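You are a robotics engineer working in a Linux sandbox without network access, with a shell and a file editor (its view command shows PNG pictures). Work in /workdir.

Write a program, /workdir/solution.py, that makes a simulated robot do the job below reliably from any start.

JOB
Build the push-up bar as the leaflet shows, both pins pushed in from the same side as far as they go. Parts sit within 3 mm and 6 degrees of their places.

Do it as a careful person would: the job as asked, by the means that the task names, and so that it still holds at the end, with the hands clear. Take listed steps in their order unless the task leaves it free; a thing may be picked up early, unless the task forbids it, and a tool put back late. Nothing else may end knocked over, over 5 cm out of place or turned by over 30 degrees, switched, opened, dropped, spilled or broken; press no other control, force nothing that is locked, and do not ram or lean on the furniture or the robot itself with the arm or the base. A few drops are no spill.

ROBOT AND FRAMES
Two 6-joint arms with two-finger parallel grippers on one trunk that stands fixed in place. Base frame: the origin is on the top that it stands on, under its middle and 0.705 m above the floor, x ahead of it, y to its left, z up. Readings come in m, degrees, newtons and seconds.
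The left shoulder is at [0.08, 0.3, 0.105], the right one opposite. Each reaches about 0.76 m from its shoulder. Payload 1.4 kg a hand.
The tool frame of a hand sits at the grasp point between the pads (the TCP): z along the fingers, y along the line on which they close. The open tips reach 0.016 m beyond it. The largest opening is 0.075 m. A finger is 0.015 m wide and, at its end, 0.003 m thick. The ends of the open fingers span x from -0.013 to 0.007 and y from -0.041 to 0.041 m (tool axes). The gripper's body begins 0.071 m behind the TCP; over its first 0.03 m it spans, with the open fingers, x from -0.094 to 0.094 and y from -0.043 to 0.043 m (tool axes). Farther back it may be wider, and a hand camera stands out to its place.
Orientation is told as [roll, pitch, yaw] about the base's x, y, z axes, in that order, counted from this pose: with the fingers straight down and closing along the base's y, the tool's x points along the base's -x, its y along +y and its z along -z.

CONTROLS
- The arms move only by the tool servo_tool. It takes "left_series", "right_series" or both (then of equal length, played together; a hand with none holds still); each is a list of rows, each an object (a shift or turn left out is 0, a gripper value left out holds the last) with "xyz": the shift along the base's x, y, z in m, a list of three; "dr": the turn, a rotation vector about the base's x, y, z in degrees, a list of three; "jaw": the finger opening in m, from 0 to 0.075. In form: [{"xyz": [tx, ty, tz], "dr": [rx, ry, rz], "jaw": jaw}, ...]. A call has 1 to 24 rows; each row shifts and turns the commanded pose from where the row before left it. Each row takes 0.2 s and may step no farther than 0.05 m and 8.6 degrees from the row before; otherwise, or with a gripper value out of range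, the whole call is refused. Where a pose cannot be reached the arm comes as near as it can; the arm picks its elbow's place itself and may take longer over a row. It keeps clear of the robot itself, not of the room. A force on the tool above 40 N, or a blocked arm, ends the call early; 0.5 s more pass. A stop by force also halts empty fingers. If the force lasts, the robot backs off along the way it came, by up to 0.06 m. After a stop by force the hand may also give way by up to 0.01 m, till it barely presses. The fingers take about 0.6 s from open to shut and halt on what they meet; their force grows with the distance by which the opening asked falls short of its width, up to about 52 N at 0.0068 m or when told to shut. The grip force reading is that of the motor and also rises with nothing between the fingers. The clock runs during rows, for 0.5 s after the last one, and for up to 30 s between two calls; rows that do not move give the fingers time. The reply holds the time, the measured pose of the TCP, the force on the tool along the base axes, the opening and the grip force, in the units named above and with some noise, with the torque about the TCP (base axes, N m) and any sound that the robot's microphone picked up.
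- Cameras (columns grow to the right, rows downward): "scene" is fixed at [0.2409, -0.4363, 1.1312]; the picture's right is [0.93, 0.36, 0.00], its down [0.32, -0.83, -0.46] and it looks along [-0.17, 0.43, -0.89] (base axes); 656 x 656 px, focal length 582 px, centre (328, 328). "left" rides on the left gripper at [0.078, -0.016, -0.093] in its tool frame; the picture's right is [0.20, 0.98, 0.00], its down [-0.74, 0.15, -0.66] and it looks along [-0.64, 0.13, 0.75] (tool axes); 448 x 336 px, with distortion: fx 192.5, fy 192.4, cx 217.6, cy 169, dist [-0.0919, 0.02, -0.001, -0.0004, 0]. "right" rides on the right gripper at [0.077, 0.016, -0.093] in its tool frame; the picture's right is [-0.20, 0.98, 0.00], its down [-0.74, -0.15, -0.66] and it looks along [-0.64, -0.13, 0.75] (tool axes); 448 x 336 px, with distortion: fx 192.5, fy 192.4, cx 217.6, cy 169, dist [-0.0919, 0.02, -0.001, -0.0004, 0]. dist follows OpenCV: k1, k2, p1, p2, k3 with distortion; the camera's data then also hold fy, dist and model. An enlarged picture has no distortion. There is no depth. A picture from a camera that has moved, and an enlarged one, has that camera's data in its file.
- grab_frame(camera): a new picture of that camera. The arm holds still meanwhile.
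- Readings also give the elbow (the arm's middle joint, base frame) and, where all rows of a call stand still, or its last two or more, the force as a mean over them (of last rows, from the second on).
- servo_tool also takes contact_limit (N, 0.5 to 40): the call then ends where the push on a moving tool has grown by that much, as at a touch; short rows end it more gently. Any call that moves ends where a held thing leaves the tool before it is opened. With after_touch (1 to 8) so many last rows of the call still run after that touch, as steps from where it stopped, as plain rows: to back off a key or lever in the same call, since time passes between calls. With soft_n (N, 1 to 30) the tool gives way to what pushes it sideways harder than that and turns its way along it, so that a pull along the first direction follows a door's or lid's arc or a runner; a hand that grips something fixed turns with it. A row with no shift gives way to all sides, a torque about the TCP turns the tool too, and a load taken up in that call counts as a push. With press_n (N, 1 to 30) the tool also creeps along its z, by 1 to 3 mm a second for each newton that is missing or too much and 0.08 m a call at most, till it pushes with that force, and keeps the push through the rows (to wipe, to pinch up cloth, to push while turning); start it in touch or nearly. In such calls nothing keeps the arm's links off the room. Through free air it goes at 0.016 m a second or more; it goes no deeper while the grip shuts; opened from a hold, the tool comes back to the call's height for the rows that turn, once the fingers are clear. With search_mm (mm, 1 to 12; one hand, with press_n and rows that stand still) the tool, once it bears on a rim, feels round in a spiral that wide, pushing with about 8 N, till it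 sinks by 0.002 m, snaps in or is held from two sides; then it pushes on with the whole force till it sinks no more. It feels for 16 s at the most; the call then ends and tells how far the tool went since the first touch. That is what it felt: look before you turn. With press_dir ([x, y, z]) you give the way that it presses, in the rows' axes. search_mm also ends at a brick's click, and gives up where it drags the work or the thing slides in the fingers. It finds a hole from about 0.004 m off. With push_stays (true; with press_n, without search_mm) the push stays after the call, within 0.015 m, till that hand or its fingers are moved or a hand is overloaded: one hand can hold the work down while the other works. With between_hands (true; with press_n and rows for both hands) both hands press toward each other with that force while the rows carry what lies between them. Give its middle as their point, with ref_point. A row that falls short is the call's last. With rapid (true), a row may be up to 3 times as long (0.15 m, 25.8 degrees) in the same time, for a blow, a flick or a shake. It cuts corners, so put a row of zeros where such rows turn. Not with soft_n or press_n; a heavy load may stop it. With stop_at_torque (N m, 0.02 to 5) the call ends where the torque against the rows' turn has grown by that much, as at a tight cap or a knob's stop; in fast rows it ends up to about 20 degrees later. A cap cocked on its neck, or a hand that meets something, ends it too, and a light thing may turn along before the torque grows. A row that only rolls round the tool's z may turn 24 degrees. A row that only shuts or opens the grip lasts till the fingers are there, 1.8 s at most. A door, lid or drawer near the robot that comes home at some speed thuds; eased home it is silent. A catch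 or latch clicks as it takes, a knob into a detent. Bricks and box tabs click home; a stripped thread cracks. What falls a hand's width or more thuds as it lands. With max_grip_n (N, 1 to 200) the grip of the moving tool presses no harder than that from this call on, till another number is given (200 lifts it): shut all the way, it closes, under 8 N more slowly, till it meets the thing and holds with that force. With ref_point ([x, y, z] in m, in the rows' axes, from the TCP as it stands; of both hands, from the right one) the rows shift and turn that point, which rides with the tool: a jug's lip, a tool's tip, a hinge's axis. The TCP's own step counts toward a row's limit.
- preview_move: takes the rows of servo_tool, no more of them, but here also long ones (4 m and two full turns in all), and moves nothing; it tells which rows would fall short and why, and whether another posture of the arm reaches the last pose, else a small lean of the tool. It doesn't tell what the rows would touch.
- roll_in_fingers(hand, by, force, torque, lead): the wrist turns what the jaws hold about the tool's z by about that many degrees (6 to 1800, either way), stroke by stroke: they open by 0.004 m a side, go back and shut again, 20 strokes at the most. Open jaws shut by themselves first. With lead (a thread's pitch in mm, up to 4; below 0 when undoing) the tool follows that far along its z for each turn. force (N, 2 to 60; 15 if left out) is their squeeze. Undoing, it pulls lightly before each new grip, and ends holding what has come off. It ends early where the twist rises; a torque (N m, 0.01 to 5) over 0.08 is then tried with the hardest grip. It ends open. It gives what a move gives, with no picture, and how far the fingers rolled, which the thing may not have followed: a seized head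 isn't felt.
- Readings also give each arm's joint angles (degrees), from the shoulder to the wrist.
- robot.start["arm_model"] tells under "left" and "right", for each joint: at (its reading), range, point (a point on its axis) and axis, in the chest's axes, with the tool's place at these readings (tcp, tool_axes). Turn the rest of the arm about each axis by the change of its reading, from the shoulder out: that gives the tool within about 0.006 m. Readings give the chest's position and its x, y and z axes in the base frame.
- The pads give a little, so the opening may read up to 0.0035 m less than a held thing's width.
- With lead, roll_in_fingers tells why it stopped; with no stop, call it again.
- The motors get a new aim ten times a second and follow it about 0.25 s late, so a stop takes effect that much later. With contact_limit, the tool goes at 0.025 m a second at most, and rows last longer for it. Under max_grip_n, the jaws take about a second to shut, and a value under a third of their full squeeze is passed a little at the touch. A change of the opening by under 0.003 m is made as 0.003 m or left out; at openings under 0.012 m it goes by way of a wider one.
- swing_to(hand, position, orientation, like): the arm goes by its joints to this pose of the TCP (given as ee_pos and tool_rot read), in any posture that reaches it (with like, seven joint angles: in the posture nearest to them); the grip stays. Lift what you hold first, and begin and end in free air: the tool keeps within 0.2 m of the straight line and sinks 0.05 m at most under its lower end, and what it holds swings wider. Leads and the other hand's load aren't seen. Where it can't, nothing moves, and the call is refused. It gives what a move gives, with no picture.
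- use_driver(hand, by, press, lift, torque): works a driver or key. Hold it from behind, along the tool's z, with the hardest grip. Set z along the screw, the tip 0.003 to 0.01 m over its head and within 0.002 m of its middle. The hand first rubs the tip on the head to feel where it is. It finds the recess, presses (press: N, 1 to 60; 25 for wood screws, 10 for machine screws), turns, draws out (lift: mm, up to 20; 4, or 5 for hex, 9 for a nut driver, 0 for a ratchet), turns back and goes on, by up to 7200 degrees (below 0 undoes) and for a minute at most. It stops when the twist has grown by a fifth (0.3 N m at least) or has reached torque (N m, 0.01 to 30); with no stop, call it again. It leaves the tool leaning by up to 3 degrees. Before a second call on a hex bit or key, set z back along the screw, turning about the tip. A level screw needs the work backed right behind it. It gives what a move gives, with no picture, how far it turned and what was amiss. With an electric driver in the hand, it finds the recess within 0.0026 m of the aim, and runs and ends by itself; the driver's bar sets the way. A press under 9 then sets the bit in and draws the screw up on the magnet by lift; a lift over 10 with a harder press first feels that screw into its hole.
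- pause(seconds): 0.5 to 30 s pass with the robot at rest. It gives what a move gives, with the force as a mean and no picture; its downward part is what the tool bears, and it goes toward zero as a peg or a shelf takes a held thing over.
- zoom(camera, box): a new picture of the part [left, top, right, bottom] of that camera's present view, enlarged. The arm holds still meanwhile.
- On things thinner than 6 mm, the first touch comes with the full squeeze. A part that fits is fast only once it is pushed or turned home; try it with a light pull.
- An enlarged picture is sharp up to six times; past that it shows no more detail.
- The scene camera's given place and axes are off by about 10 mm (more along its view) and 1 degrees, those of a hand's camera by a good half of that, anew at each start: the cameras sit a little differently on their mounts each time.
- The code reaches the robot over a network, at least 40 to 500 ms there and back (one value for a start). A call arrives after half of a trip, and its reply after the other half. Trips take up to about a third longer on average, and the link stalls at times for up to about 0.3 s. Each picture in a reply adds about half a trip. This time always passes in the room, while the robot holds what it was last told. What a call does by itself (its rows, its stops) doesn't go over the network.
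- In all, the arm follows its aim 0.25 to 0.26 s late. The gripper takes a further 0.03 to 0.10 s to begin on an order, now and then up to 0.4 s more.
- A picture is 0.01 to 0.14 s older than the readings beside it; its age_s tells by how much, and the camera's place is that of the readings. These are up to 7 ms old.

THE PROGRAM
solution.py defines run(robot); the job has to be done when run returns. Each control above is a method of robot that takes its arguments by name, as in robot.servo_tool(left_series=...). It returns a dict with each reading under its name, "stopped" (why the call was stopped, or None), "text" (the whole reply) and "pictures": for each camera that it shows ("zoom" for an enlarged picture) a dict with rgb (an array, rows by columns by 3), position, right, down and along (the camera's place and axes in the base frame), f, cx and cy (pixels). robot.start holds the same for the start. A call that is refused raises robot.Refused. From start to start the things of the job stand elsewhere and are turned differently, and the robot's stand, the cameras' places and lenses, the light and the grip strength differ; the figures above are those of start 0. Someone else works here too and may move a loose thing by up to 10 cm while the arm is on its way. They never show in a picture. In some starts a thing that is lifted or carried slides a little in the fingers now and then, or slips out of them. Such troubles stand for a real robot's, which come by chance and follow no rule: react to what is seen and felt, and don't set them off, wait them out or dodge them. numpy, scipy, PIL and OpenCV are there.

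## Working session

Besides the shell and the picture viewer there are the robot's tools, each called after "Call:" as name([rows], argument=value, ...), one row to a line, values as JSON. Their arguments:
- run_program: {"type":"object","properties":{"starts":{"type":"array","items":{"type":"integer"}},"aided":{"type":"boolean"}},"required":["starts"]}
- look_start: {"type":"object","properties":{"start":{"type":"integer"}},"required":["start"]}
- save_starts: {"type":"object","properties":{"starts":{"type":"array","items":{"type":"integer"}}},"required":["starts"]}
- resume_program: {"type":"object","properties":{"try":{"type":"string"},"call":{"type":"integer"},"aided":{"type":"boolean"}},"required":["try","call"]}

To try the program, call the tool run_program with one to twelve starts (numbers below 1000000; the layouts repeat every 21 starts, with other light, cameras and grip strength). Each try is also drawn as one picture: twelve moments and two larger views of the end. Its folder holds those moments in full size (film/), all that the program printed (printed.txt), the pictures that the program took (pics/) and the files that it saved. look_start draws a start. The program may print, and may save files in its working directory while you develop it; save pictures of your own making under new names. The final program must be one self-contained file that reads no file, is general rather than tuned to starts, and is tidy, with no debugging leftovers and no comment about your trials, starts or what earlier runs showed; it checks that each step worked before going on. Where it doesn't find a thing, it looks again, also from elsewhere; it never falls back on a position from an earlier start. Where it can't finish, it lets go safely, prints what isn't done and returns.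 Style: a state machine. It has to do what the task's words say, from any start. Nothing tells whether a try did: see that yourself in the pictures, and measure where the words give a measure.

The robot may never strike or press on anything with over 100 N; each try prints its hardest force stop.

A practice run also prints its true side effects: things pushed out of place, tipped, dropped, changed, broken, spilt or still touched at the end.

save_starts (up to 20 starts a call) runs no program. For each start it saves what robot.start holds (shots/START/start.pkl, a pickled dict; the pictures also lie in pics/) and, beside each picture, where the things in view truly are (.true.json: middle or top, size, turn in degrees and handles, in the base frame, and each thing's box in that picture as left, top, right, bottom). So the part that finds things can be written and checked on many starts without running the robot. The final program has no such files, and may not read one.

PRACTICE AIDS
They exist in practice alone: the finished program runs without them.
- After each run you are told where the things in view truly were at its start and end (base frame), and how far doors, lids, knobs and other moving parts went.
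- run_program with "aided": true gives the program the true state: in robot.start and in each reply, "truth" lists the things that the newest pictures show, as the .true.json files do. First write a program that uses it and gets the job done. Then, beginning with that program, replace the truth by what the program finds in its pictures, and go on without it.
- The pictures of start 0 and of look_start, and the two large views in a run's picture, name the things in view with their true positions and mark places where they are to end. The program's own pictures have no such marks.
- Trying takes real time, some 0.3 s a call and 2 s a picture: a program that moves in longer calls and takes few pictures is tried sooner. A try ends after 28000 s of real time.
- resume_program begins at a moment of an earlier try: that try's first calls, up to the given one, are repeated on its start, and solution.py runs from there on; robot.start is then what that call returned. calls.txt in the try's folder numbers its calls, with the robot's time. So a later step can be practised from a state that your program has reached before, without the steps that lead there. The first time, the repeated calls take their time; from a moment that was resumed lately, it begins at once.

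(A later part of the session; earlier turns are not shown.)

```bash
cd /workdir; cat src/vis.py src/find.py
```

```text
# ---------------------------------------------------------------- pictures

FAINT = 3.0
GAMMA = 2.2


def camera_pose(data):
    axes = np.array([data["right"], data["down"], data["along"]], float).T
    return pose(data["position"], Rotation.from_matrix(axes).as_matrix())


def project(camera, f, centre, points):
    """Pixels and depths of points in the base frame."""
    local = apply(inv(camera.pose), points)
    depth = np.maximum(local[..., 2], 1e-3)
    return local[..., :2] * (f / depth[..., None]) + centre, local[..., 2]


def doubled(normals):
    """Directions with their angles doubled, so that opposite ones are alike."""
    return np.c_[normals[:, 0] ** 2 - normals[:, 1] ** 2, 2 * normals[:, 0] * normals[:, 1]]


class Picture:
    def __init__(self, data, camera):
        self.camera, self.rgb = camera, np.asarray(data["rgb"])
        self.f, self.centre = data["f"], np.array([data["cx"], data["cy"]]) - 0.5
        self.size = np.array(self.rgb.shape[1::-1])
        values = self.rgb.astype(np.float32)
        self.tone = cv2.GaussianBlur(np.sqrt(values + 12) * 20, (0, 0), 0.8)
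        self.light = cv2.GaussianBlur((values / 255) ** GAMMA, (0, 0), 0.8)
        self.fields = {}

    def project(self, points):
        return project(self.camera, self.f, self.centre, points)

    def shows(self, points, solids, owner=None):
        pixels, depth = self.project(points)
        shown = ((pixels > 3) & (pixels < self.size - 4)).all(-1) & (depth > 0.02)
        if shown.any():
            shown[shown] = ~solids.hide(self.camera, points[shown], owner)
        return shown

    def outline(self, body, solids, spacing=5.0, whole=False):
        """Points along the visible edges of a body, and their directions, in its own frame.
        With whole, also those beyond the picture's border."""
        edges, where = body.shape.edges, body.pose
        sight = apply(inv(where), self.camera.pose[:3, 3]) - (edges[:, :3] + edges[:, 3:6]) / 2
        sight /= np.linalg.norm(sight, axis=1)[:, None]
        one, two = (edges[:, 6:9] * sight).sum(1), (edges[:, 9:12] * sight).sum(1)
        edges = edges[np.where(edges[:, 12] > 0, one * two < 0, np.maximum(one, two) > 0.08)]
        a, b = edges[:, :3], edges[:, 3:6]
        pixels, depth = self.project(apply(where, [a, b]))
        lengths = np.linalg.norm(pixels[1] - pixels[0], axis=1) * (depth.min(0) > 0.02)
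        counts = np.diff(np.round(np.r_[0, np.cumsum(np.minimum(lengths, 1000) / spacing)])).astype(int)
        which = np.repeat(np.arange(len(edges)), counts)
        share = (np.arange(len(which)) - np.repeat(np.cumsum(counts) - counts, counts) + 0.5) / counts[which]
        points, ways = a[which] + share[:, None] * (b - a)[which], (b - a)[which]
        placed = apply(where, points)
        keep = ~solids.hide(self.camera, placed, body) if whole else self.shows(placed, solids, body)
        return points[keep], ways[keep] / np.linalg.norm(ways[keep], axis=1)[:, None]

    def normals(self, body, points, ways):
        where = body.pose
        pixels = self.project(apply(where, points))[0]
        along = self.project(apply(where, points + 1e-4 * ways))[0] - pixels
        along /= np.maximum(np.linalg.norm(along, axis=1), 1e-9)[:, None]
        return pixels, np.c_[-along[:, 1], along[:, 0]]

    def edges_near(self, pixels, normals, reach):
        """For each pixel, the offset along its normal to the likeliest edge, and its contrast.
        Edges are placed by the light itself, where blur moves them to neither side."""
        span, pitch = math.ceil(reach) + 2, 0.5 if reach < 8 else 1.0
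        steps = np.arange(-span, span + 0.1, pitch)
        line = pixels[:, None] + steps[None, :, None] * normals[:, None]
        side = 1.5 * np.c_[normals[:, 1], -normals[:, 0]][:, None]

        def slopes(image):
            profile = sum(cv2.remap(image, (line + k * side).astype(np.float32), None, cv2.INTER_LINEAR,
                                    borderMode=cv2.BORDER_REPLICATE) for k in (-1, 0, 1))
            return np.linalg.norm(profile[:, 2:] - profile[:, :-2], axis=2) / (6 * pitch)

        slope, contrast = slopes(self.light), slopes(self.tone)[:, 1:-1]
        left, mid, right, steps = slope[:, :-2], slope[:, 1:-1], slope[:, 2:], steps[2:-2]
        contrast *= (mid >= left) & (mid > right)
        best = np.arange(len(pixels)), (contrast / (contrast + 12) * np.exp(-(steps / reach) ** 2)).argmax(1)
        left, mid, right = left[best], mid[best], right[best]
        fine = np.clip(0.5 * (right - left) / np.maximum(2 * mid - left - right, 1e-9), -1, 1)
        return steps[best[1]] + pitch * fine, contrast[best]

    def rivalled(self, points, normals, offsets, solids):
        """Which of the edges found at these offsets from some points may belong to other solids."""
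        depth = self.project(points)[1]
        step = normals @ self.camera.pose[:3, :2].T * (depth / self.f)[:, None]
        beside = np.vstack([points + step * (offsets + side)[:, None] for side in (-2, 2)])
        return solids.hide(self.camera, beside).reshape(2, -1).any(0)

    def field(self, shrink):
        """Direction (as a doubled angle) and strength of the edges, in a smaller picture."""
        if shrink not in self.fields:
            small = cv2.resize(self.tone, None, fx=1 / shrink, fy=1 / shrink, interpolation=cv2.INTER_AREA)
            small = cv2.GaussianBlur(small, (0, 0), 0.7)
            gx, gy = cv2.Scharr(small, -1, 1, 0) / 32, cv2.Scharr(small, -1, 0, 1) / 32
            xx, yy, xy = (gx * gx).sum(2), (gy * gy).sum(2), (gx * gy).sum(2)
            power = xx + yy + 1e-6
            scale = np.sqrt(power) / (np.sqrt(power) + 12) / power
            self.fields[shrink] = np.dstack([xx - yy, 2 * xy]) * scale[..., None]
        return self.fields[shrink]

    def best_shift(self, bodies, solids, reach, shrink=None):
        """The shift in pixels that lays the bodies' edges best on the picture's, and its score."""
        shrink = shrink or max(1, round(reach / 16))
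        found = [self.normals(body, *self.outline(body, solids, 3 * shrink)) for body in bodies]
        pixels, normals = (np.vstack(part) for part in zip(*found))
        if len(pixels) < 8:
            return np.zeros(2), 0.0
        span = math.ceil(reach / shrink)
        field = np.pad(self.field(shrink), ((span + 1, span + 1), (span + 1, span + 1), (0, 0)))
        cells = np.round((pixels + 0.5) / shrink - 0.5).astype(int) + 1
        votes = np.zeros((2 * span + 1,) * 2)
        for (u, v), direction in zip(cells, doubled(normals)):
            votes += field[v:v + 2 * span + 1, u:u + 2 * span + 1] @ direction
        grid = np.arange(-span, span + 1)
        votes *= (1 - 0.1 * (grid[:, None] ** 2 + grid[None] ** 2) / span ** 2) / len(cells)
        v, u = np.unravel_index(votes.argmax(), votes.shape)
        return np.array([grid[u], grid[v]]) * shrink, float(votes[v, u])


def fit(pictures, bodies, free, blockers, reaches=(12, 8, 6, 4, 3, 2, 2), priors=None, spacing=5.0):
    """Moves the free bodies until the edges of the bodies lie on edges of the pictures.
    free maps a body to its covariance about its prior pose; the new covariances are returned."""
    order = list(free)
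    priors = priors or {body: body.local for body in order}
    stiffness = np.zeros((6 * len(order),) * 2)
    for k, body in enumerate(order):
        stiffness[6 * k:6 * k + 6, 6 * k:6 * k + 6] = np.linalg.inv(free[body])
    for round_, reach in enumerate(reaches):
        if round_ % 2 == 0:
            solids = Solids(blockers)
            rivals = {root: Solids(others) for root in {body.chain()[-1] for body in bodies}
                      for others in [[other for other in blockers if root not in other.chain()]] if others}
            samples = [(p, body, *p.outline(body, solids, spacing)) for p in pictures for body in bodies]
        matches = []
        for picture, body, points, ways in samples:
            if len(points):
                pixels, normals = picture.normals(body, points, ways)
                offset, contrast = picture.edges_near(pixels, normals, reach)
                weight = (contrast > FAINT) * contrast / (contrast + 10)
                if body.chain()[-1] in rivals:
                    weight *= ~picture.rivalled(apply(body.pose, points), normals, offset, rivals[body.chain()[-1]])
                matches.append((picture, body, points, pixels + offset[:, None] * normals, normals, weight))
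        for _ in range(2):
            off = np.concatenate([twist_to(priors[body], body.local) for body in order])
            matrix, pull = stiffness.copy(), -stiffness @ off
            for picture, body, points, targets, normals, weight in matches:
                rows, miss = sensitivity(picture, body, points, targets, normals, order)
                trust = weight / (1 + (miss / (0.3 * reach)) ** 2) ** 2 / (0.6 * reach) ** 2
                matrix += rows.T @ (rows * trust[:, None])
                pull += rows.T @ (miss * trust)
            for body, step in zip(order, np.linalg.solve(matrix, pull).reshape(-1, 6)):
                body.local = nudged(body.local, step)
    covariance = np.linalg.inv(matrix)
    return {body: covariance[6 * k:6 * k + 6, 6 * k:6 * k + 6] for k, body in enumerate(order)}


def sensitivity(picture, body, points, targets, normals, order):
    """How edge points move along their normals as the free bodies move, and how far they miss."""
    world = apply(body.pose, points)
    pixels, depth = picture.project(world)
    grade = np.c_[normals * picture.f, -((pixels - picture.centre) * normals).sum(1)]
    grade = (grade / np.maximum(depth, 0.01)[:, None]) @ picture.camera.pose[:3, :3].T
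    rows = np.zeros((len(world), 6 * len(order)))
    for sign, chain in ((1, body.chain()), (-1, picture.camera.chain())):
        for link in chain:
            if link in order:
                k, where = 6 * order.index(link), link.pose
                rows[:, k:k + 3] += sign * grade @ where[:3, :3]
                rows[:, k + 3:k + 6] += sign * np.cross(world - where[:3, 3], grade) @ where[:3, :3]
    return rows, ((targets - pixels) * normals).sum(1)


def snap(picture, body, doubt, bodies, solids):
    """Moves a body across the picture, or turns it if it carries the camera, as far as its
    covariance allows and to where the edges of the bodies suit best."""
    camera, where = picture.camera.pose, body.pose
    carrier = body in picture.camera.chain()
    seen = [other for other in bodies if (body in other.chain()) != carrier]
    if seen:
        distance = max(0.05, min(np.linalg.norm(other.cloud().mean(0) - camera[:3, 3]) for other in seen))
        angle = math.sqrt(np.trace(doubt[:3, :3]) / distance ** 2 + carrier * np.trace(doubt[3:, 3:]))
        across, down = picture.best_shift(seen, solids, np.clip(1.7 * angle * picture.f, 8, 100))[0] / picture.f
        if carrier:
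            body.place(nudged(camera, [0, 0, 0, down, -across, 0]) @ inv(camera) @ where, body.parent)
        else:
            body.place(shifted(where, camera[:3, :2] @ [across, down] * distance), body.parent)


def support(pictures, bodies, blockers):
    """The share of the bodies' visible edge points that lie on an edge, and their number."""
    solids, good, total = Solids(blockers), 0.0, 0
    for picture, body in itertools.product(pictures, bodies):
        points, ways = picture.outline(body, solids)
        if len(points):
            offset, contrast = picture.edges_near(*picture.normals(body, points, ways), 3)
            good += (np.exp(-(offset / 1.3) ** 4) * np.clip(contrast / 3 - 0.7, 0, 1)).sum()
            total += len(points)
    return good / max(total, 1), total


# ------------------------------------------------------------------ finding

def likeness(colours, kind):
    """How well colours suit a kind of thing, from 0 to 1."""
    red, green, blue = np.moveaxis(np.log(colours.astype(np.float32) + 4), -1, 0)
    tint = np.stack([red - green, blue - green, green - math.log(128)], -1)
    return np.exp(-0.5 * (((tint - kind.tint[:3]) / kind.tint[3:]) ** 2).sum(-1))


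def inner_points(thing):
    """Points within the first solid of a thing, where its colour shows."""
    hull = thing.shape.hulls[0]
    return np.random.default_rng(0).dirichlet(np.full(len(hull), 2.5 / len(hull)), 24) @ hull


def colour_match(picture, thing, blockers):
    points = apply(thing.pose, inner_points(thing))
    points = points[picture.shows(points, Solids([body for body in blockers if body is not thing]))]
    if not len(points):
        return 0.0
    u, v = np.round(picture.project(points)[0]).astype(int).T
    return float(likeness(picture.rgb[v, u], thing.kind).mean())


def search_field(picture, kind, shrink, covers):
    """Edge directions and colour likeness, blank where other bodies cover the view."""
    edges = picture.field(shrink)
    colours = cv2.resize(picture.rgb, edges.shape[1::-1], interpolation=cv2.INTER_AREA)
    open_view = np.ones(edges.shape[:2], np.uint8)
    for body in covers:
        for hull in body.shape.hulls if body is not picture.camera else []:
            pixels, depth = picture.project(apply(body.pose, hull))
            if depth.min() > 0.01:
                cv2.fillConvexPoly(open_view, cv2.convexHull((pixels / shrink).astype(np.int32)), 0)
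    field = np.dstack([edges, likeness(colours, kind)]) * open_view[..., None]
    return np.pad(field, ((1, 1), (1, 1), (0, 0))).astype(np.float32)


def propose(picture, thing, centre, radius, ground, covers, count=6):
    """The likeliest resting poses of a thing within a radius of a point, best first.
    ground gives the height of the surface under points."""
    probe = Body(thing.name, thing.shape)
    size = np.linalg.norm(probe.cloud()[:, :2], axis=1).max().clip(0.05)
    pixel = np.linalg.norm(picture.camera.pose[:3, 3] - [*centre[:2], 0]) / picture.f
    shrink = max(1, round(max(radius / 90, size / 40) / pixel))
    field, step = search_field(picture, thing.kind, shrink, covers), 1.3 * shrink * pixel
    marks = np.arange(-radius, radius, step)
    spots = corners(marks, marks, [0])
    spots = spots[np.hypot(*spots[:, :2].T) < radius] + [*centre[:2], 0]
    spots[:, 2] = ground(spots)

    def votes(at, points):
        pixels = picture.project(at[:, None] + points)[0]
        cells = np.clip((pixels + 0.5) / shrink + 1, 0, np.array(field.shape[1::-1]) - 1).astype(int)
        return field[cells[..., 1], cells[..., 0]]

    patch = corners(*[np.linspace(-size / 3, size / 3, 4)] * 2, [0.01])
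    spots = spots[votes(spots, patch)[..., 2].max(1) > 0.25]
    found, inside = [], inner_points(thing)
    yaws = np.arange(0, 360, math.degrees(1.5 * step / size)) if len(spots) else []
    for resting, yaw in itertools.product(thing.kind.restings, yaws):
        lying = spin(EZ, yaw) @ resting
        probe.local = shifted(lying, spots.mean(0))
        points, ways = picture.outline(probe, Solids([probe]), size / pixel / 6, whole=True)
        direction = doubled(picture.normals(probe, points, ways)[1])
        score = np.einsum("spc,pc->s", votes(spots, apply(lying, points))[..., :2], direction) / len(points)
        best = np.argsort(-score)[:len(spots) // 30 + 5]
        score = score[best] + 0.4 * votes(spots[best], apply(lying, inside))[..., 2].mean(1)
        found.append((score.max(), shifted(lying, spots[best[score.argmax()]])))
    chosen = []
    for _, where in sorted(found, key=lambda item: -item[0]):
        if all(distance > 0.01 or angle > 12 for distance, angle in
               (gap(where, nearest_twin(thing.kind, other, where)) for other in chosen)):
            chosen.append(where)
        if len(chosen) == count:
            break
    return chosen
```

```bash
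cd /workdir; cat src/arm.py src/world.py
```

```text
# -------------------------------------------------------------------- arms

class Drift:
    """Learns how the true tool pose departs from the read one. A Kalman filter holds offsets of
    the joints, of the foot and of the tool, and a rest that fades as the posture changes."""

    def __init__(self, hand):
        self.hand, self.q, self.mean = hand, None, np.zeros(24)
        self.rest = spread(2.0, 0.45)
        sizes = [np.radians([1, 1.3, 1.3, 2, 2, 2]) ** 2, np.diag(spread(4, 0.6)),
                 np.diag(spread(3.5, 0.6)), np.diag(self.rest)]
        self.covariance = np.diag(np.concatenate(sizes))

    def basis(self, q):
        foot, upper, fore, wrist, tool = links(self.hand, q)
        pivot = apply(tool, -WRIST_TO_TCP)
        axes = [EZ, upper[:3, 1], fore[:3, 1], wrist[:3, 1], wrist[:3, 0], tool[:3, 2], EX, EY, EZ]
        points = [link[:3, 3] for link in (foot, upper, fore, wrist)] + [pivot] * 2 + [foot[:3, 3]] * 3
        back = tool[:3, :3].T
        turns = np.vstack([back @ np.cross(axes, tool[:3, 3] - points).T, back @ np.transpose(axes)])
        return np.hstack([turns, np.vstack([back, np.zeros((3, 3))]), np.eye(6), np.eye(6)]
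                         )[:, [*range(6), 9, 10, 11, 6, 7, 8, *range(12, 24)]]

    def state_at(self, q):
        keep = np.ones(24)
        if self.q is not None:
            keep[18:] = math.exp(-np.sum((q - self.q) ** 2) / 45 ** 2)
        covariance = self.covariance * np.outer(keep, keep)
        covariance[18:, 18:] += (1 - keep[-1] ** 2) * self.rest + spread(0.6, 0.15)
        return self.mean * keep, covariance

    def error(self, q):
        return self.basis(q) @ self.state_at(q)[0]

    def doubt(self, q):
        basis = self.basis(q)
        return basis @ self.state_at(q)[1] @ basis.T

    def learn(self, q, error, doubt):
        """Takes in the error and its covariance as a fit has left them."""
        (mean, covariance), basis = self.state_at(q), self.basis(q)
        before = basis @ covariance @ basis.T
        gain = covariance @ basis.T @ np.linalg.inv(before)
        self.q, self.mean = q, mean + gain @ (error - basis @ mean)
        self.covariance = covariance - gain @ (before - doubt) @ gain.T


class Arm:
    """One arm with its hand and camera. Its joints stick until the command leads them by a
    friction band, so every move adds that lead, joint by joint, in the direction of travel."""

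    def __init__(self, robot, hand):
        self.robot, self.hand, self.drift = robot, hand, Drift(hand)
        self.lens = robot.start["pictures"][hand]
        self.command = read_tool(robot.start, hand)
        self.mount = inv(self.command) @ camera_pose(self.lens)
        self.tool = Body("tool", palm_shape())
        box = Shape(margin=0.005).solid(corners((-0.014, 0.014), (-0.014, 0.014), (-0.028, 0)))
        self.camera = Body(hand, box, self.mount, self.tool)
        self.hold = Body("hold", parent=self.tool)
        self.fingers = [Body("finger", finger_shape(side), parent=self.tool) for side in (-1, 1)]
        self.links = [Body("link", shape) for shape in link_shapes()]
        self.bodies = [self.tool, self.camera, *self.fingers, *self.links]
        self.lead = np.array([[-0.45, -1.6, -1.2, -1.0, -0.95, -0.8], [0.45, 1.3, 0.6, 1.0, 0.95, 0.8]])
        self.shut = self.jolted = False
        self.note(robot.start)

    def note(self, reply):
        self.reply, self.width = reply, reply[self.hand + "_grip_width"]
        for side, finger in zip((-1, 1), self.fingers):
            finger.local = pose([0, side * self.width / 2, 0])
        self.stands_at(read_tool(reply, self.hand))

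    def stands_at(self, read):
        self.read, self.q = read, inverse(self.hand, read)
        self.tool.local = nudged(read, self.drift.error(self.q))
        for body, where in zip(self.links, links(self.hand, self.q)):
            body.local = where

    def fingertips(self):
        return np.vstack([finger.cloud()[:24] for finger in self.fingers])

    def learn(self, doubt):
        """Keeps what a fit has found out about the tool's true pose."""
        self.drift.learn(self.q, twist_to(self.read, self.tool.local), doubt)

    def joints_for(self, goal, rounds=3):
        """The joint readings at which the tool truly is at the goal, or None."""
        q = inverse(self.hand, goal)
        for _ in range(rounds):
            if q is not None:
                q = inverse(self.hand, goal @ inv(nudged(np.eye(4), self.drift.error(q))))
        return q

    def lag(self):
        commanded = inverse(self.hand, self.command)
        return np.zeros(6) if commanded is None else commanded - self.q

    def play(self, commands, jaw=None):
        """Sends commanded poses, one row each."""
        for first in range(0, len(commands), 24):
            poses = [self.command, *commands[first:first + 24]]
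            rows = [{"xyz": (b[:3, 3] - a[:3, 3]).tolist(),
                     "dr": np.degrees(rotvec(b[:3, :3] @ a[:3, :3].T)).tolist()}
                    for a, b in zip(poses, poses[1:])]
            if jaw is not None:
                rows[0]["jaw"] = float(jaw)
            self.note(self.robot.servo_tool(**{self.hand + "_series": rows}))
            self.command = poses[-1]
            if self.reply["stopped"] or "out of reach" in self.reply["text"]:
                self.command, self.jolted = self.read.copy(), True
                raise Setback("the %s arm was stopped: %s" % (self.hand, self.reply["stopped"]))

    def rebase(self):
        """After a stop the commanded pose is known only roughly; this sets it anew."""
        goal, reply = self.read, self.reply
        self.note(self.robot.swing_to(hand=self.hand, position=list(reply[self.hand + "_ee_pos"]),
                                      orientation=list(reply[self.hand + "_tool_rot"])))
        self.command, self.jolted = goal, False

    def send(self, joints):
        """Commands the given joint angles one after the other, then lets the arm come to rest."""
        commands, last = [], self.command
        for q in joints:
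            goal = forward(self.hand, np.clip(q, JOINT_LOW + 0.3, JOINT_HIGH - 0.3))
            distance, angle = gap(last, goal)
            count = max(1, math.ceil(max(distance / 0.048, angle / 8.3)))
            commands += [between(last, goal, (k + 1) / count) for k in range(count)]
            last = goal
        self.play(commands + [last] * 2)

    def follow(self, path, free=True):
        """Takes the joints through the given angles. Free moves teach the friction bands."""
        start, at, lag = self.q, self.q, self.lag()
        moving = np.abs(np.array(path) - start).max(0) > [0.08, 0.1, 0.1, 0.15, 0.15, 0.25]
        way, run, joints = np.zeros(6), np.zeros(6), []
        for q in path:
            new = np.where(moving & (np.abs(q - at) > 1e-3), np.sign(q - at), way)
            way, run = new, np.where(new == way, run, 0) + np.abs(q - at)
            held = np.clip(lag, *(self.lead.mean(0) + 0.6 * (self.lead - self.lead.mean(0))))
            wanted = np.where(way == 0, held, np.where(way > 0, self.lead[1], self.lead[0]))
            if not joints and np.abs(wanted - lag).max() > 0.6:
                joints.append(at + lag + 0.85 * (wanted - lag))
            lag, at = wanted, np.where(way != 0, q, at)
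            joints.append(at + lag)
        self.send(joints)
        for i, lag in enumerate(self.lag()):
            if free and way[i]:
                side, gain = int(way[i] > 0), 0.7 if run[i] > 1.2 else 0.3
                surprise = gain * np.clip(lag - self.lead[side, i], -1, 1)
                self.lead[side, i] += surprise
                self.lead[1 - side, i] += 0.6 * surprise

    def swing(self, path):
        """Follows a path of joint angles at travelling speed, easing in and out."""
        path = np.array([self.q, *path])
        steps = np.diff(path, axis=0)
        marks = np.r_[0, np.cumsum(np.abs(steps / [4.5, 4.5, 5, 7, 7, 12]).max(1) + 1e-6)]
        count = max(2, math.ceil(marks[-1]))
        shares = np.r_[0.3, np.arange(1, count), count - 0.45, count - 0.15, count] / count
        self.follow(np.array([np.interp(shares * marks[-1], marks, q) for q in path.T]).T)

    def line(self, goal, speed=0.06, free=True):
        """Straight move of the tool to a true pose."""
        start = self.tool.pose
        distance, angle = gap(start, goal)
        count = max(1, math.ceil(max(distance / (0.2 * speed), angle / (60 * speed))))
        shares = [(k + 1) / count for k in range(count)]
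        if distance > 0.008:
            shares.insert(-1, 1 - 0.3 / count)
        path = [self.joints_for(between(start, goal, share)) for share in shares]
        if any(q is None for q in path) or joint_margin(path[-1]) < 0.5:
            raise Setback("the %s arm cannot reach there" % self.hand)
        self.follow(path, free)

    def relax(self):
        """Takes the strain off the joints, so that the hand stays put when it lets go."""
        self.send([self.q + self.lead.mean(0)])

    def grip(self, opening):
        self.play([self.command], min(opening, 0.075))
        self.shut = opening == 0


# -------------------------------------------------------------------- world

FLAT = spread((0.8, 0.8, 0.2), (0.05, 0.05, 0.3))
WOBBLY = spread(0.5, (1.0, 0.8, 0.8))
IN_PLACE = spread((2, 2, 1.5), 2)
IN_FINGERS = spread((2.5, 1.5, 2.5), (1.2, 3.5, 1.2))
STEADY = spread(0.5, 0.25)
SEEN = 0.55                 # the share of a thing's edges that a picture has to bear out
PIXELS_PER_M = 2400


def around(point, radius):
    return point + corners(*[(-radius, radius)] * 3)


class World:
    """The robot and the things as they are believed to stand, kept in line with pictures."""

    def __init__(self, robot):
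        self.robot, self.chance = robot, np.random.default_rng(0)
        self.arms = {hand: Arm(robot, hand) for hand in SIDE}
        self.lens = robot.start["pictures"]["scene"]
        self.eye = Body("scene", local=camera_pose(self.lens))
        self.stand = Body("stand", stand_shape())
        self.sole, self.tray = Thing(sole_kind()), Thing(tray_kind())
        upright, pin, tray = upright_kind(), pin_kind(), self.tray
        self.parts = [Thing(upright, pose([x, 0.055, RACK_TOP + 0.0005]), tray) for x in (-0.105, -0.035)]
        self.parts += [Thing(bar_kind(), pose([0, -0.055, TRAY_FLOOR + BAR_RADIUS]), tray)]
        self.parts += [Thing(pin, pose([x, 0.055, TRAY_FLOOR + PIN_SHAFT]), tray) for x in (0.04, 0.105)]
        self.known = set(self.parts)

    def things(self):
        """The things whose places are known."""
        return [thing for thing in (self.sole, self.tray, *self.parts)
                if all(link in self.known for link in thing.chain() if isinstance(link, Thing))]

    def family(self, body):
        return [thing for thing in self.things() if body in thing.chain()]

    def machine(self):
        return [self.stand, *self.arms["left"].bodies, *self.arms["right"].bodies]

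    def blockers(self):
        return self.machine() + self.things()

    def ground(self, points):
        """Heights of the flat tops under some points."""
        tops = Solids([self.stand, *(thing for thing in (self.sole, self.tray) if thing in self.known)])
        return np.max([z * (tops.distance(level(points[:, :2], z - 0.001)) < 0)
                       for z in (TRAY_FLOOR, RACK_TOP, SOLE_HEIGHT)], axis=0)

    # ---- taking pictures

    def zoom(self, points, arm=None):
        """A picture of these points, by the arm's camera or else the scene camera."""
        camera, lens = (arm.camera, arm.lens) if arm else (self.eye, self.lens)
        size = np.array(lens["rgb"].shape[1::-1])
        rays = np.clip(project(camera, 1.0, 0.0, points)[0], -1.4, 1.4)
        rays *= 1 + lens.get("dist", [0.0])[0] * (rays ** 2).sum(1, keepdims=True).clip(0, 1.5)
        pixels = np.clip(rays * lens["f"] + [lens["cx"], lens["cy"]], 0, size)
        low, high = pixels.min(0), pixels.max(0)
        needed = 1.15 * ((high - low) / size).max() + 0.03
        fine_enough = lens["f"] / np.linalg.norm(points.mean(0) - camera.pose[:3, 3]) / PIXELS_PER_M
        span = np.floor(size * np.clip(max(needed, fine_enough), 0.17, 1))
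        corner = np.floor(np.clip((low + high - span) / 2, 0, size - span))
        box = [int(v) for v in (*corner, *(corner + span))]
        return Picture(self.robot.zoom(camera=camera.name, box=box)["pictures"]["zoom"], camera)

    def overview(self):
        return Picture(self.robot.grab_frame(camera="scene")["pictures"]["scene"], self.eye)

    def sees(self, pictures, *bodies):
        """Whether the pictures show the bodies where they are believed to be (None: not in view)."""
        blockers = self.blockers()
        shares, counts = np.array([support([picture], bodies, blockers) for picture in pictures]).T
        if counts.sum() <= 15:
            return None
        return bool(shares @ counts > SEEN * counts.sum() and (shares[counts > 60] > 0.35).all())

    # ---- fitting

    def match(self, pictures, groups, free, tries=8, blockers=None):
        """Fits the free bodies to the pictures from several starting points and keeps the best.
        Every group of bodies counts about the same in every picture, whatever its size."""
        blockers, bodies = blockers or self.blockers(), list(dict.fromkeys(itertools.chain(*groups)))
        priors = best = {body: body.local for body in free}
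        top, doubts, repeats = -math.inf, None, 0
        shaken = [body for body in free if np.trace(free[body][:3, :3]) > 0.0015 ** 2] or list(free)
        for attempt in range(tries):
            if attempt:
                body, scatter = shaken[-attempt % len(shaken)], 1.2 * (attempt > len(shaken))
                twist = self.chance.multivariate_normal(np.zeros(6), free[body])
                body.local = nudged(priors[body], scatter * twist)
                own = [picture for picture in pictures if body in picture.camera.chain()]
                for picture in own or self.chance.permutation(pictures):
                    snap(picture, body, free[body], bodies, Solids(blockers))
            found = fit(pictures, bodies, free, blockers, priors=priors, spacing=6.0)
            shares, counts = np.array([support([picture], group, blockers)
                                       for picture in pictures for group in groups]).T
            strain = sum(twist @ np.linalg.solve(free[body], twist)
                         for body in free for twist in [twist_to(priors[body], body.local)])
            score = np.average(shares, weights=counts / (counts + 30) + 1e-9) - 0.0012 * strain
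            repeats = 0 if score > top + 0.012 else repeats + (score > top - 0.012)
            if score > top:
                top, doubts, best = score, found, {body: body.local for body in free}
                worst = shares[counts > 30].min(initial=score)
            for body in free:
                body.local = best[body]
            if worst > 0.85 or (worst > 0.6 and repeats > len(shaken)):
                break
        return doubts

    def look(self, arms, points, loose):
        """Takes pictures of the points and fits the hands, the sole, the tray and the loose bodies,
        with more leeway for those that are not where they were. Returns what could not be fitted."""
        pictures = [self.zoom(points, arm) for arm in arms]
        if Solids(self.machine()).hide(self.eye, points).mean() < 0.75:
            pictures.append(self.zoom(points))
        missing = self.refit(arms, pictures, loose, 12 if all(arm.drift.q is not None for arm in arms) else 30)
        if missing:
            missing = self.refit(arms, pictures, {body: doubt * (12 if body in missing else 1)
                                                  for body, doubt in loose.items()}, 30)
        return missing

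    def refit(self, arms, pictures, loose, tries):
        """Undoes what the pictures do not bear out, and returns the hands and loose bodies among that."""
        things, tools = self.things(), [arm.tool for arm in arms]
        free = {arm.tool: arm.drift.doubt(arm.q) for arm in arms}
        free |= {thing: FLAT for thing in (self.sole, self.tray) if thing in things} | loose
        fixed = [thing for thing in things if not any(arm.tool in thing.chain() for arm in self.arms.values())]
        own = {body: self.family(body) or [body] for body in free}
        before = {body: body.local for body in free}
        doubts = self.match(pictures, [fixed, *(own[body] for body in loose)], free, tries)
        verdicts = {body: self.sees(pictures, *own[body]) for body in free if body not in tools}
        for arm, picture in zip(arms, pictures):
            verdicts[arm.tool] = self.sees([picture], *fixed)
            if verdicts[arm.tool]:
                arm.learn(doubts[arm.tool])
        for body, verdict in verdicts.items():
            if not verdict:
                body.local = before[body]
        return [body for body in (*tools, *loose) if verdicts[body] is False]

    def aim_scene_camera(self):
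        """Corrects the scene camera's place by the arms' base plates."""
        picture, machine, prior = self.overview(), self.machine(), self.eye.local
        shift, _ = picture.best_shift([self.stand], Solids(machine), 0.045 * picture.f, 1)
        self.eye.local = nudged(prior, np.r_[0, 0, 0, shift[1], -shift[0], 0] / picture.f)
        fit([picture], [self.stand], {self.eye: spread((7, 7, 12), 0.7)}, machine, (4, 3, 2, 2),
            {self.eye: prior}, 3.0)
        if support([picture], [self.stand], machine)[0] < SEEN:
            self.eye.local = prior

    def aim_hand_camera(self, arm, pictures):
        """Corrects a hand camera's place on its mount by the fingers."""
        hand = [arm.tool, *arm.fingers]
        self.match(pictures, [arm.fingers], {arm.camera: spread(3.5, 0.5)}, 16, hand)
        if support(pictures, arm.fingers, hand)[0] < SEEN:
            arm.camera.local = arm.mount

    def level(self, pictures, loose):
        """Lays the sole and the tray flat, where they and the loose bodies suit the pictures best."""
        things = [thing for thing in (self.sole, self.tray) if thing in self.known]
        free = {thing: spread((10, 10, 0.05), (0.02, 0.02, 2)) for thing in things} | loose
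        priors = {body: body.local for body in free}
        for thing in things:
            where = thing.pose
            heading = spin(EZ, math.degrees(math.atan2(where[1, 0], where[0, 0])))
            priors[thing] = shifted(heading @ thing.kind.restings[0], where[:3, 3] * [1, 1, 0])
        fit(pictures, [self.stand, *self.things()], free, self.blockers(), (4, 4, 4, 3, 2, 2, 2), priors)

    # ---- finding

    def confirm(self, thing):
        """Whether a thing has a known place, and the scene camera shows nothing against it."""
        if thing not in self.things():
            return False
        was, pictures = thing.local, [self.zoom(thing.cloud())]
        self.match(pictures, [[thing]], {thing: IN_PLACE if thing in self.parts else 16 * FLAT}, 6)
        verdict = self.sees(pictures, thing)
        if not verdict or gap(was, thing.local)[0] < 0.001:
            thing.local = was
        return verdict is not False

    def find(self, thing, picture, centre, radius, arm=None, hints=()):
        """Seeks a thing around a point of the picture, and makes sure of it in a closer picture,
        which is returned (None if it is not found). Hints are further poses to try."""
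        self.known.discard(thing)
        was, parent, small = thing.pose, thing.parent, thing in self.parts
        covers = self.machine() + [part for part in self.things() if part in self.parts]
        play = spread(4, 6) if small else spread((6, 6, 0.1), (0.02, 0.02, 3))
        places = propose(picture, thing, centre, radius, self.ground if small else lambda _: 0.0, covers)
        if thing is self.tray:
            places += [where @ spin(EZ, 180) for where in places[:2]]
        self.known.add(thing)
        family, ranked = self.family(thing), []
        for where in [*places, *hints]:
            thing.place(where)
            fit([picture], family, {thing: play}, self.blockers(), (4, 3, 2, 2), spacing=3.0)
            share, count = support([picture], family, self.blockers())
            ranked.append((share * count / (count + 5) + 0.3 * colour_match(picture, thing, self.blockers()),
                           thing.pose))
        for _, where in sorted(ranked, key=lambda item: -item[0])[:3]:
            thing.place(nearest_twin(thing.kind, where, was))
            closer = self.zoom(thing.cloud(), arm)
            self.match([closer], [family], {thing: play + spread((0, 0, 8), (0.4, 0.4, 0))}, 12)
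            if self.sees([closer], *family) and colour_match(closer, thing, self.blockers()) > 0.2:
                return closer
        thing.place(was, parent)
        self.known.discard(thing)
        return None
```

```bash
cd /workdir; cat src/plan.py src/dev.py src/devrun.py
```

```text
# ----------------------------------------------------------------- planning

SPARE = 0.02            # how much wider than a part the fingers open
BACK_OFF = 0.055        # how far the hand stands back from a grasp
LIFT = 0.038            # how far a part is lifted out of its holder
HOVER = 0.026           # how far a part stands off from the mouth of its seat
FAIR = 0.1              # the rating from which no better plan is sought
DETOUR = 0.25           # what laying a part down counts against a plan


def hand_probes():
    """Balls that cover a shut hand: place, radius, the room wanted round them, and their finger."""
    rows = []
    for side in (-1, 1):
        sections = finger_sections(side)
        for a, b in zip(sections, sections[1:]):
            for share, across in itertools.product((0, 0.34, 0.67), (0, 0.5)):
                ring = a + share * (b - a)
                for point in ring + across * (np.roll(ring, 1, 0) - ring):
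                    rows.append([*point, 0, np.interp(point[2], [-0.05, 0, 0.01], [0.008, 0.003, 0.0015]), side])
    balls = [(corners(np.linspace(-0.082, 0, 5), np.linspace(-0.033, 0.033, 4), [-0.073]), 0.014),
             (corners([-0.044], [0], np.linspace(-0.11, -0.17, 3)), 0.032),
             (corners(np.linspace(0, 0.06, 4), [0], [-0.12]), 0.012),
             (corners([0.086], [-0.016, 0.016], [-0.104]), 0.02)]
    return np.array(rows + [[*point, radius, 0.012, 0] for points, radius in balls for point in points])


HAND_PROBES = hand_probes()
FOREARM_PROBES = corners(np.linspace(0, FOREARM, 7), [0], [FOREARM_RISE])
WRIST_PROBES = np.array([[0, 0, -0.035], [0.06, 0, -WRIST_LINK]])


@dataclass(eq=False)
class Seat:
    """Where a part is to go. It travels down the body's z, the last stretch of that in the fit."""
    name: str
    kind: Kind
    body: Body
    depth: float = 0.0                              # the length of the fit
    span: float = 0.0                               # half the part's extent along x, where it enters
    snug: float = 0.0015                            # the gap that may be left
    marks: list = field(default_factory=list)       # the sockets on which the seat depends
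    lying: np.ndarray = field(default_factory=lambda: np.eye(4))     # the part's pose in the body
    part: Thing = None

    def back(self, distance):
        """The part's pose that far short of home."""
        return self.body.pose @ pose(distance * EZ) @ self.lying

    def offset(self, part):
        """How far a part is short of home, its leading end to the side, and how it is turned."""
        home = self.back(0)
        where = nearest_twin(self.kind, part.pose, home)
        ends = corners((-self.span, self.span), [0], [-self.depth])
        misses = apply(inv(self.body.pose) @ where @ inv(self.lying), ends) - ends
        turned = gap(home, where)[1]
        if not self.span:
            turned = math.degrees(math.acos(min(1.0, home[:3, 2] @ where[:3, 2])))
        return misses[:, 2].max(), np.hypot(*misses[:, :2].T).max(), turned

    def is_entered_by(self, part):
        short, aside, turned = self.offset(part)
        return -0.004 < short < self.depth - 0.004 and aside < 0.005 and turned < 8

    def is_filled_by(self, part):
        short, aside, turned = self.offset(part)
        return -0.003 < short < self.snug + 0.0005 and aside < 0.004 and turned < 5

    def take(self, part):
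        part.parent, part.local = self.body, self.lying


class Planner:
    """Rates poses of one arm among some bodies: 1 is ample, below 0 impossible."""

    def __init__(self, arm, bodies):
        self.arm, self.room = arm, Solids(bodies)

    def rate_joints(self, q, tool, width, load=(), wanted=1.0):
        foot, upper, fore, wrist, _ = links(self.arm.hand, q)
        probes = HAND_PROBES
        hand = apply(tool, probes[:, :3] + np.outer(probes[:, 5], EY) * width / 2)
        points = np.vstack([hand, apply(fore, FOREARM_PROBES), apply(wrist, WRIST_PROBES),
                            apply(tool, np.reshape(load, (-1, 3)))])
        radii = np.r_[probes[:, 3], np.full(9, 0.04), np.zeros(len(load))]
        needs = np.r_[probes[:, 4], np.full(9, 0.012), np.full(len(load), 0.004)].clip(0.004 * (wanted - 1))
        clear = np.minimum(self.room.distance(points), points[:, 2]) - radii
        own = apply(inv(upper), hand)
        own[:, 2] -= own[:, 2].clip(-SHOULDER_UP, UPPER_ARM)
        own_clear = (np.linalg.norm(own, axis=1) - probes[:, 3]).min() - 0.05
        return min(1.0, (clear / needs).min(), own_clear / 0.02, (joint_margin(q) - 2) / 8)

    def rate(self, tools, width, floor=0.0):
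        """The worst rating of some poses; gives up once it is no better than the floor."""
        worst = 1.0
        for tool in tools:
            if tool[2, 2] > 0.3 or joint_margin(inverse(self.arm.hand, tool)) < -4:
                return -1.0
            q = self.arm.joints_for(tool, 1)
            worst = min(worst, -1.0 if q is None else self.rate_joints(q, tool, width))
            if worst <= floor:
                break
        return worst

    def best_twin(self, kind, grasp, places):
        """The rating of a grasp at all these places of a part, and the twin that serves best."""
        best = (-1.0, None)
        for twin in kind.twins:
            tools = [place @ twin @ grasp.pose for place in places]
            tilt = 0.25 * abs(tools[0][2, 1])
            if 1 - tilt > best[0]:
                floor = max(best[0] + tilt, 0)
                rating = self.rate([*tools, tools[0] @ pose(-BACK_OFF * EZ)], grasp.width + SPARE, floor)
                if rating > floor:
                    rating = min(rating, self.rate(tools[:1], grasp.width) + 0.5)
                if rating > 0.15 and rating - tilt > best[0]:
                    best = (rating - tilt, twin)
        return best

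    def pick(self, kind, where, grasp):
        return self.best_twin(kind, grasp, [where, shifted(where, LIFT * EZ)])

    def put(self, seat, grasp):
        return self.best_twin(seat.kind, grasp, [seat.back(0), seat.back(seat.depth + HOVER)])

    def takes(self, part):
        return [Plan(rating - grasp.cost, self, grasp, twin) for grasp in part.kind.grasps
                for rating, twin in [self.pick(part.kind, part.pose, grasp)] if twin is not None]

    def gives(self, seat):
        return [Plan(rating - grasp.cost, self, grasp, twin) for grasp in seat.kind.grasps
                for rating, twin in [self.put(seat, grasp)] if twin is not None]

    def route(self, goal, width, load=()):
        """Joint angles that lead to the goal, arching over whatever is in the way."""
        start, shares, best = self.arm.q, np.linspace(0, 1, 17)[1:], (-9.0, None)
        for lift, lead in itertools.product((0, 8, 16, 26, 38), (0.0, 0.12)):
            eased = np.clip((shares - lead) / (1 - 2 * lead), 0, 1)
            arch = np.minimum(1, np.minimum(shares, 1 - shares) / 0.25)
            path = start + np.outer(eased, goal - start) + np.outer(arch, [0, -lift, -0.2 * lift, 0, 0, 0])
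            path = np.clip(path, JOINT_LOW + 2, JOINT_HIGH - 2)
            rating = min(self.rate_joints(q, nudged(forward(self.arm.hand, q), self.arm.drift.error(q)),
                                          width, load, 1 + 5 * height)
                         + max(0, (10 - joint_margin(q)) / 8)
                         for q, height in zip(path[:-1], arch))
            best = max(best, (rating - lift / 200, path), key=lambda item: item[0])
            if rating > 0.95:
                break
        if best[0] < -0.2:
            raise Setback("no clear way for the %s arm" % self.arm.hand)
        return best[1]

    def viewpoints(self, point, cost):
        """Yields joint angles at which the hand's camera has a point in view and the arm has
        ample room, in the order of the cost, which is asked of the camera and the joint angles.
        Those that cost 3 or more are of no use."""
        arm, chance, views = self.arm, np.random.default_rng(0), []
        across, down, depth = chance.uniform([-0.7, -0.6, 0.17], [0.7, 0.4, 0.42], (30000, 3)).T
        seen = apply(arm.camera.pose, np.c_[across * depth, down * depth, depth])
        hand, margins = Solids([arm.tool, *arm.fingers]), 0.12 * np.vstack([np.eye(3), -np.eye(3)])
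        hidden = np.any([hand.hide(arm.camera, seen + np.outer(depth, shift)) for shift in margins], axis=0)
        seen = apply(inv(arm.tool.pose), seen[~hidden])
        turns = chance.uniform([0, 0, 0], [360, 85, 360], (len(seen), 3))
        for frame, offset in zip(Rotation.from_euler("zyz", turns, degrees=True).as_matrix() @ TOOL_DOWN, seen):
            tool = pose(point - frame @ offset, frame)
            q = inverse(arm.hand, tool)
            if joint_margin(q) > 10:
                views.append((cost(Body("camera", local=tool @ arm.camera.local), q), q, tool))
        for price, q, tool in sorted(views, key=lambda view: view[0]):
            if price < 3 and self.rate_joints(q, tool, arm.width, (), 10) > 0.95:
                yield q


@dataclass
class Plan:
    rating: float
    planner: Planner
    grasp: Grasp
    twin: np.ndarray        # of the part, as it is picked
    target: Seat = None


def best_first(plans):
    return sorted(filter(None, plans), key=lambda plan: -plan.rating)


def best_of(plans, rate, most=None):
    """The best of some plans once a further pose is rated too (None if none passes)."""
    best = None
    for plan in best_first(plans)[:most]:
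        if best and plan.rating <= best.rating:
            break
        rating, twin = rate(plan.planner, plan.grasp)
        if twin is not None:
            best = best_first([best, replace(plan, rating=min(plan.rating, rating - plan.grasp.cost))])[0]
    return best


def plan_to(target, takes, most=None):
    """The best of the ways to take a part that also bring it to the target."""
    plan = best_of(takes, lambda planner, grasp: planner.put(target, grasp), most)
    return plan and replace(plan, target=target)


def plan_detour(places, takes, gives=None):
    """The best way to lay a part down, and so that it can be gripped anew in one of the given ways.
    Each place is a list of spots; later places are tried only while no good way is known."""
    plans = []
    for spots in places if takes and gives != [] else []:
        for spot in spots:
            again = gives and best_of(gives, lambda planner, grasp: planner.pick(spot.kind, spot.back(0), grasp), 16)
            plan = plan_to(spot, takes, 24) if again or not gives else None
            if plan:
                plans.append(replace(plan, rating=min(plan.rating, (again or plan).rating) - DETOUR))
        if any(plan.rating > FAIR - DETOUR for plan in plans):
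            break
    return next(iter(best_first(plans)), None)

# ---------------------------------------------------------------- dev helpers
import pickle as _pickle, time as _time, traceback as _tb
np.set_printoptions(precision=2, suppress=True, linewidth=200)
class Rec:
    """records every call"""
    def __init__(self, robot):
        self._r = robot; self.start = robot.start; self.Refused = robot.Refused; self.log = [("start", {}, self._strip(robot.start))]
    def _strip(self, r):
        out = dict(r)
        out["pictures"] = {k: {a: b for a, b in p.items() if a != "rgb"} for k, p in r.get("pictures", {}).items()}
        return out
    def __getattr__(self, name):
        if name.startswith('__'): raise AttributeError(name)
        def f(**kw):
            try:
                r = getattr(self._r, name)(**kw)
            except self.Refused as e:
                self.log.append((name, kw, {"refused": str(e)})); raise
            self.log.append((name, kw, self._strip(r)))
            return r
        return f
    def save(self):
        _pickle.dump(self.log, open("log.pkl", "wb"))
def truth(r, name):
    return [o for o in r["truth"] if o["name"] == name]
def tool_frame(yaw, lean=0.0, side=0.0):
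    return turn(EZ, yaw) @ turn(EY, -lean) @ turn(EX, side) @ TOOL_DOWN
def mmdeg(t): return np.r_[t[:3]*1000, np.degrees(t[3:])]
def draw(p,bodies,blockers,k=1,spacing=4):
    im=cv2.resize(np.ascontiguousarray(p.rgb[:,:,::-1]),None,fx=k,fy=k,interpolation=cv2.INTER_CUBIC); so=Solids(blockers)
    for b in bodies:
        pts,ways=p.outline(b,so,spacing)
        if not len(pts): continue
        px,n=p.normals(b,pts,ways); off,c=p.edges_near(px,n,3)
        for (u,v),o,cc in zip(px,off,c):
            cv2.circle(im,(int(round(((u+.5)*k-.5)*16)),int(round(((v+.5)*k-.5)*16))),14,(0,255,0) if abs(o)<1.2 and cc>FAINT else (255,0,255),-1,cv2.LINE_AA,4)
    return im

# ---------------------------------------------------------------- dev run
import sys as _sys, types as _types, os as _os
_m=_types.ModuleType('_sol'); _sys.modules['_sol']=_m
for _k,_v in list(globals().items()):
    if isinstance(_v,type) and _v.__module__==__name__: _v.__module__='_sol'; setattr(_m,_k,_v)
class _P(_pickle.Pickler):
    def persistent_id(self,o): return 'robot' if isinstance(o,Rec) else None
_N=[0]; _REC=[None]
import builtins as _b
def print(*a,**k):
    with open('dev.txt','a') as f: _b.print(*a,file=f)
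    if any(w in str(a[0]) for w in ('SETBACK','Not done','is built')): _b.print(*a)
def _n(): return _N[0]+len(_REC[0].log)-1
def _truth(): 
    return next((r['truth'] for _,_,r in _REC[0].log[::-1] if r.get('truth')),None)
def _errs(things,limit=1.2):
    s=''; tr=_truth()
    for t in (things if tr else []):
        c=(lambda p:(p.min(0)+p.max(0))/2)(np.vstack(t.shape.hulls)); c=apply(t.pose,c)*1000
        o=[o for o in tr if t.name in o['name']]
        if o:
            o=min(o,key=lambda o:np.linalg.norm(np.array(o['centre'])*1000-c)); e=c-np.array(o['centre'])*1000
            if np.abs(e).max()>limit: s+=' ERR%s%s'%(t.name[:3],_v(e))
    return s
def _v(a): return '('+' '.join('%.1f'%x for x in a)+')'
_refit=World.refit
def _refit2(self,arms,ps,loose,tries):
    t0=_time.process_time(); b4={b:b.local for b in [*loose,self.sole,self.tray]}; e0=[a.drift.error(a.q) for a in arms]
    out=_refit(self,arms,ps,loose,tries); bl=self.blockers(); th=self.things()
    s='   #%d'%_n()
    for p in ps: s+=' [%s'%p.camera.name[0]+''.join(' %s%.0f/%d'%(t.name[0],100*r[0],r[1]) for t in th for r in [support([p],[t],bl)] if r[1]>12)+']'
    for a,e in zip(arms,e0):
        d=mmdeg(a.drift.error(a.q)-e)
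        if np.abs(d).max()>1: s+=' d%s%s'%(a.hand[0].upper(),_v(d))
    for b in b4:
        d=mmdeg(twist_to(b4[b],b.local))
        if np.abs(d).max()>1: s+=' d%s%s'%(b.name[:4],_v(d))
    s+=_errs([t for t in th if t is not self.tray and (t.parent is not self.tray or t in loose)],1.6)
    if out: s+=' MISSING '+','.join(b.name for b in out)
    print(s,'%.0fs'%(_time.process_time()-t0))
    ims=[draw(p,th,bl) for p in ps]; H=max(i.shape[0] for i in ims)
    cv2.imwrite('look_%03d.jpg'%_n(),np.hstack([cv2.resize(i,(i.shape[1]*H//i.shape[0],H)) for i in ims]))
    return out
World.refit=_refit2
_sight=Job.sight
def _sight2(self):
    o=_sight(self); t=self.target; w=nearest_twin(t.kind,self.part.pose,t.back(0))
    print('      short %.1f aside %.1f turned %.1f'%(o[0]*1000,o[1]*1000,o[2]),_v(1000*apply(inv(t.body.pose)@w@inv(t.lying),-t.depth*EZ)[:2]),'w%.1f'%(1000*self.arm.width))
    return o
Job.sight=_sight2
_confirm=World.confirm
def _confirm2(self,t):
    b4=t.local; o=_confirm(self,t); d=mmdeg(twist_to(b4,t.local))
    if t in self.known and (not o or np.abs(d).max()>0): print('   confirm#%d'%_n(),t.name,o,_v(d))
    return o
World.confirm=_confirm2
_find=World.find
def _find2(self,t,p,c,r,arm=None,hints=()):
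    t0=_time.process_time(); o=_find(self,t,p,c,r,arm,hints)
    print('   find#%d'%_n(),t.name,p.camera.name,_v(c*1000),'->',o and _v(t.pose[:3,3]*1000)+_v(t.pose[:3,2])+' %.2f'%support([o],[t],self.blockers())[0],'%.0fs'%(_time.process_time()-t0))
    if o: cv2.imwrite('find_%03d.jpg'%_n(),draw(o,self.things(),self.blockers()))
    return o
World.find=_find2
_step=Job.step
def _step2(self,state):
    if state.name in ('SURVEY','CHOOSE','CARRY','ENTER','RECOVER','PUSH','INSPECT'): _P(open('ck_%03d_%s.pkl'%(_n(),state.name),'wb')).dump((self,state.name))
    t0=_time.process_time()
    print('%s #%d t=%.0f'%(state.name,_n(),self.arm.reply['clock']))
    if 'before' in globals(): before(self,state)
    try: new=_step(self,state)
    except Exception as e:
        print('  SETBACK #%d'%_n(),type(e).__name__,e)
        if not isinstance(e,Setback): print('SETBACK',_tb.format_exc())
        if len(self.setbacks)>=DEV_SETBACKS: return State.DONE
        raise
    if state is State.CHOOSE and new is not State.INSPECT:
        T=self.part.pose@self.grasp.pose; print('  plan',self.arm.hand,self.part.name,'->',self.target.name,'z in part',_v(self.grasp.pose[:3,2]),'%.0fs'%(_time.process_time()-t0))
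    if state is State.WAKE: print('  mounts',[_v(mmdeg(twist_to(a.mount,a.camera.local))) for a in self.world.arms.values()])
    if state in (State.SURVEY,State.INSPECT): print('  ',[(t.name,_v(t.pose[:3,3]*1000),round(math.degrees(math.atan2(t.pose[1,0],t.pose[0,0])),1)) for t in (self.world.sole,self.world.tray)],[bool(s.part) for s in self.seats],_errs(self.world.things()))
    if state is State.RELEASE: print('  released',_errs([self.part],0))
    return new
Job.step=_step2
DEV_SETBACKS=5
def run(robot):
    robot=Rec(robot); _REC[0]=robot
    try:
        if RESUME and robot.start['clock']>0:
            class U(_pickle.Unpickler):
                def persistent_load(self,i): return robot
            job,state=U(open(RESUME,'rb')).load(); _N[0]=int(RESUME.split('ck_')[1][:3]); state=State[state]
            if 'patch' in globals(): state=patch(job,state)
            job.run(state)
        else: Job(robot).run()
    finally: robot.save()
```

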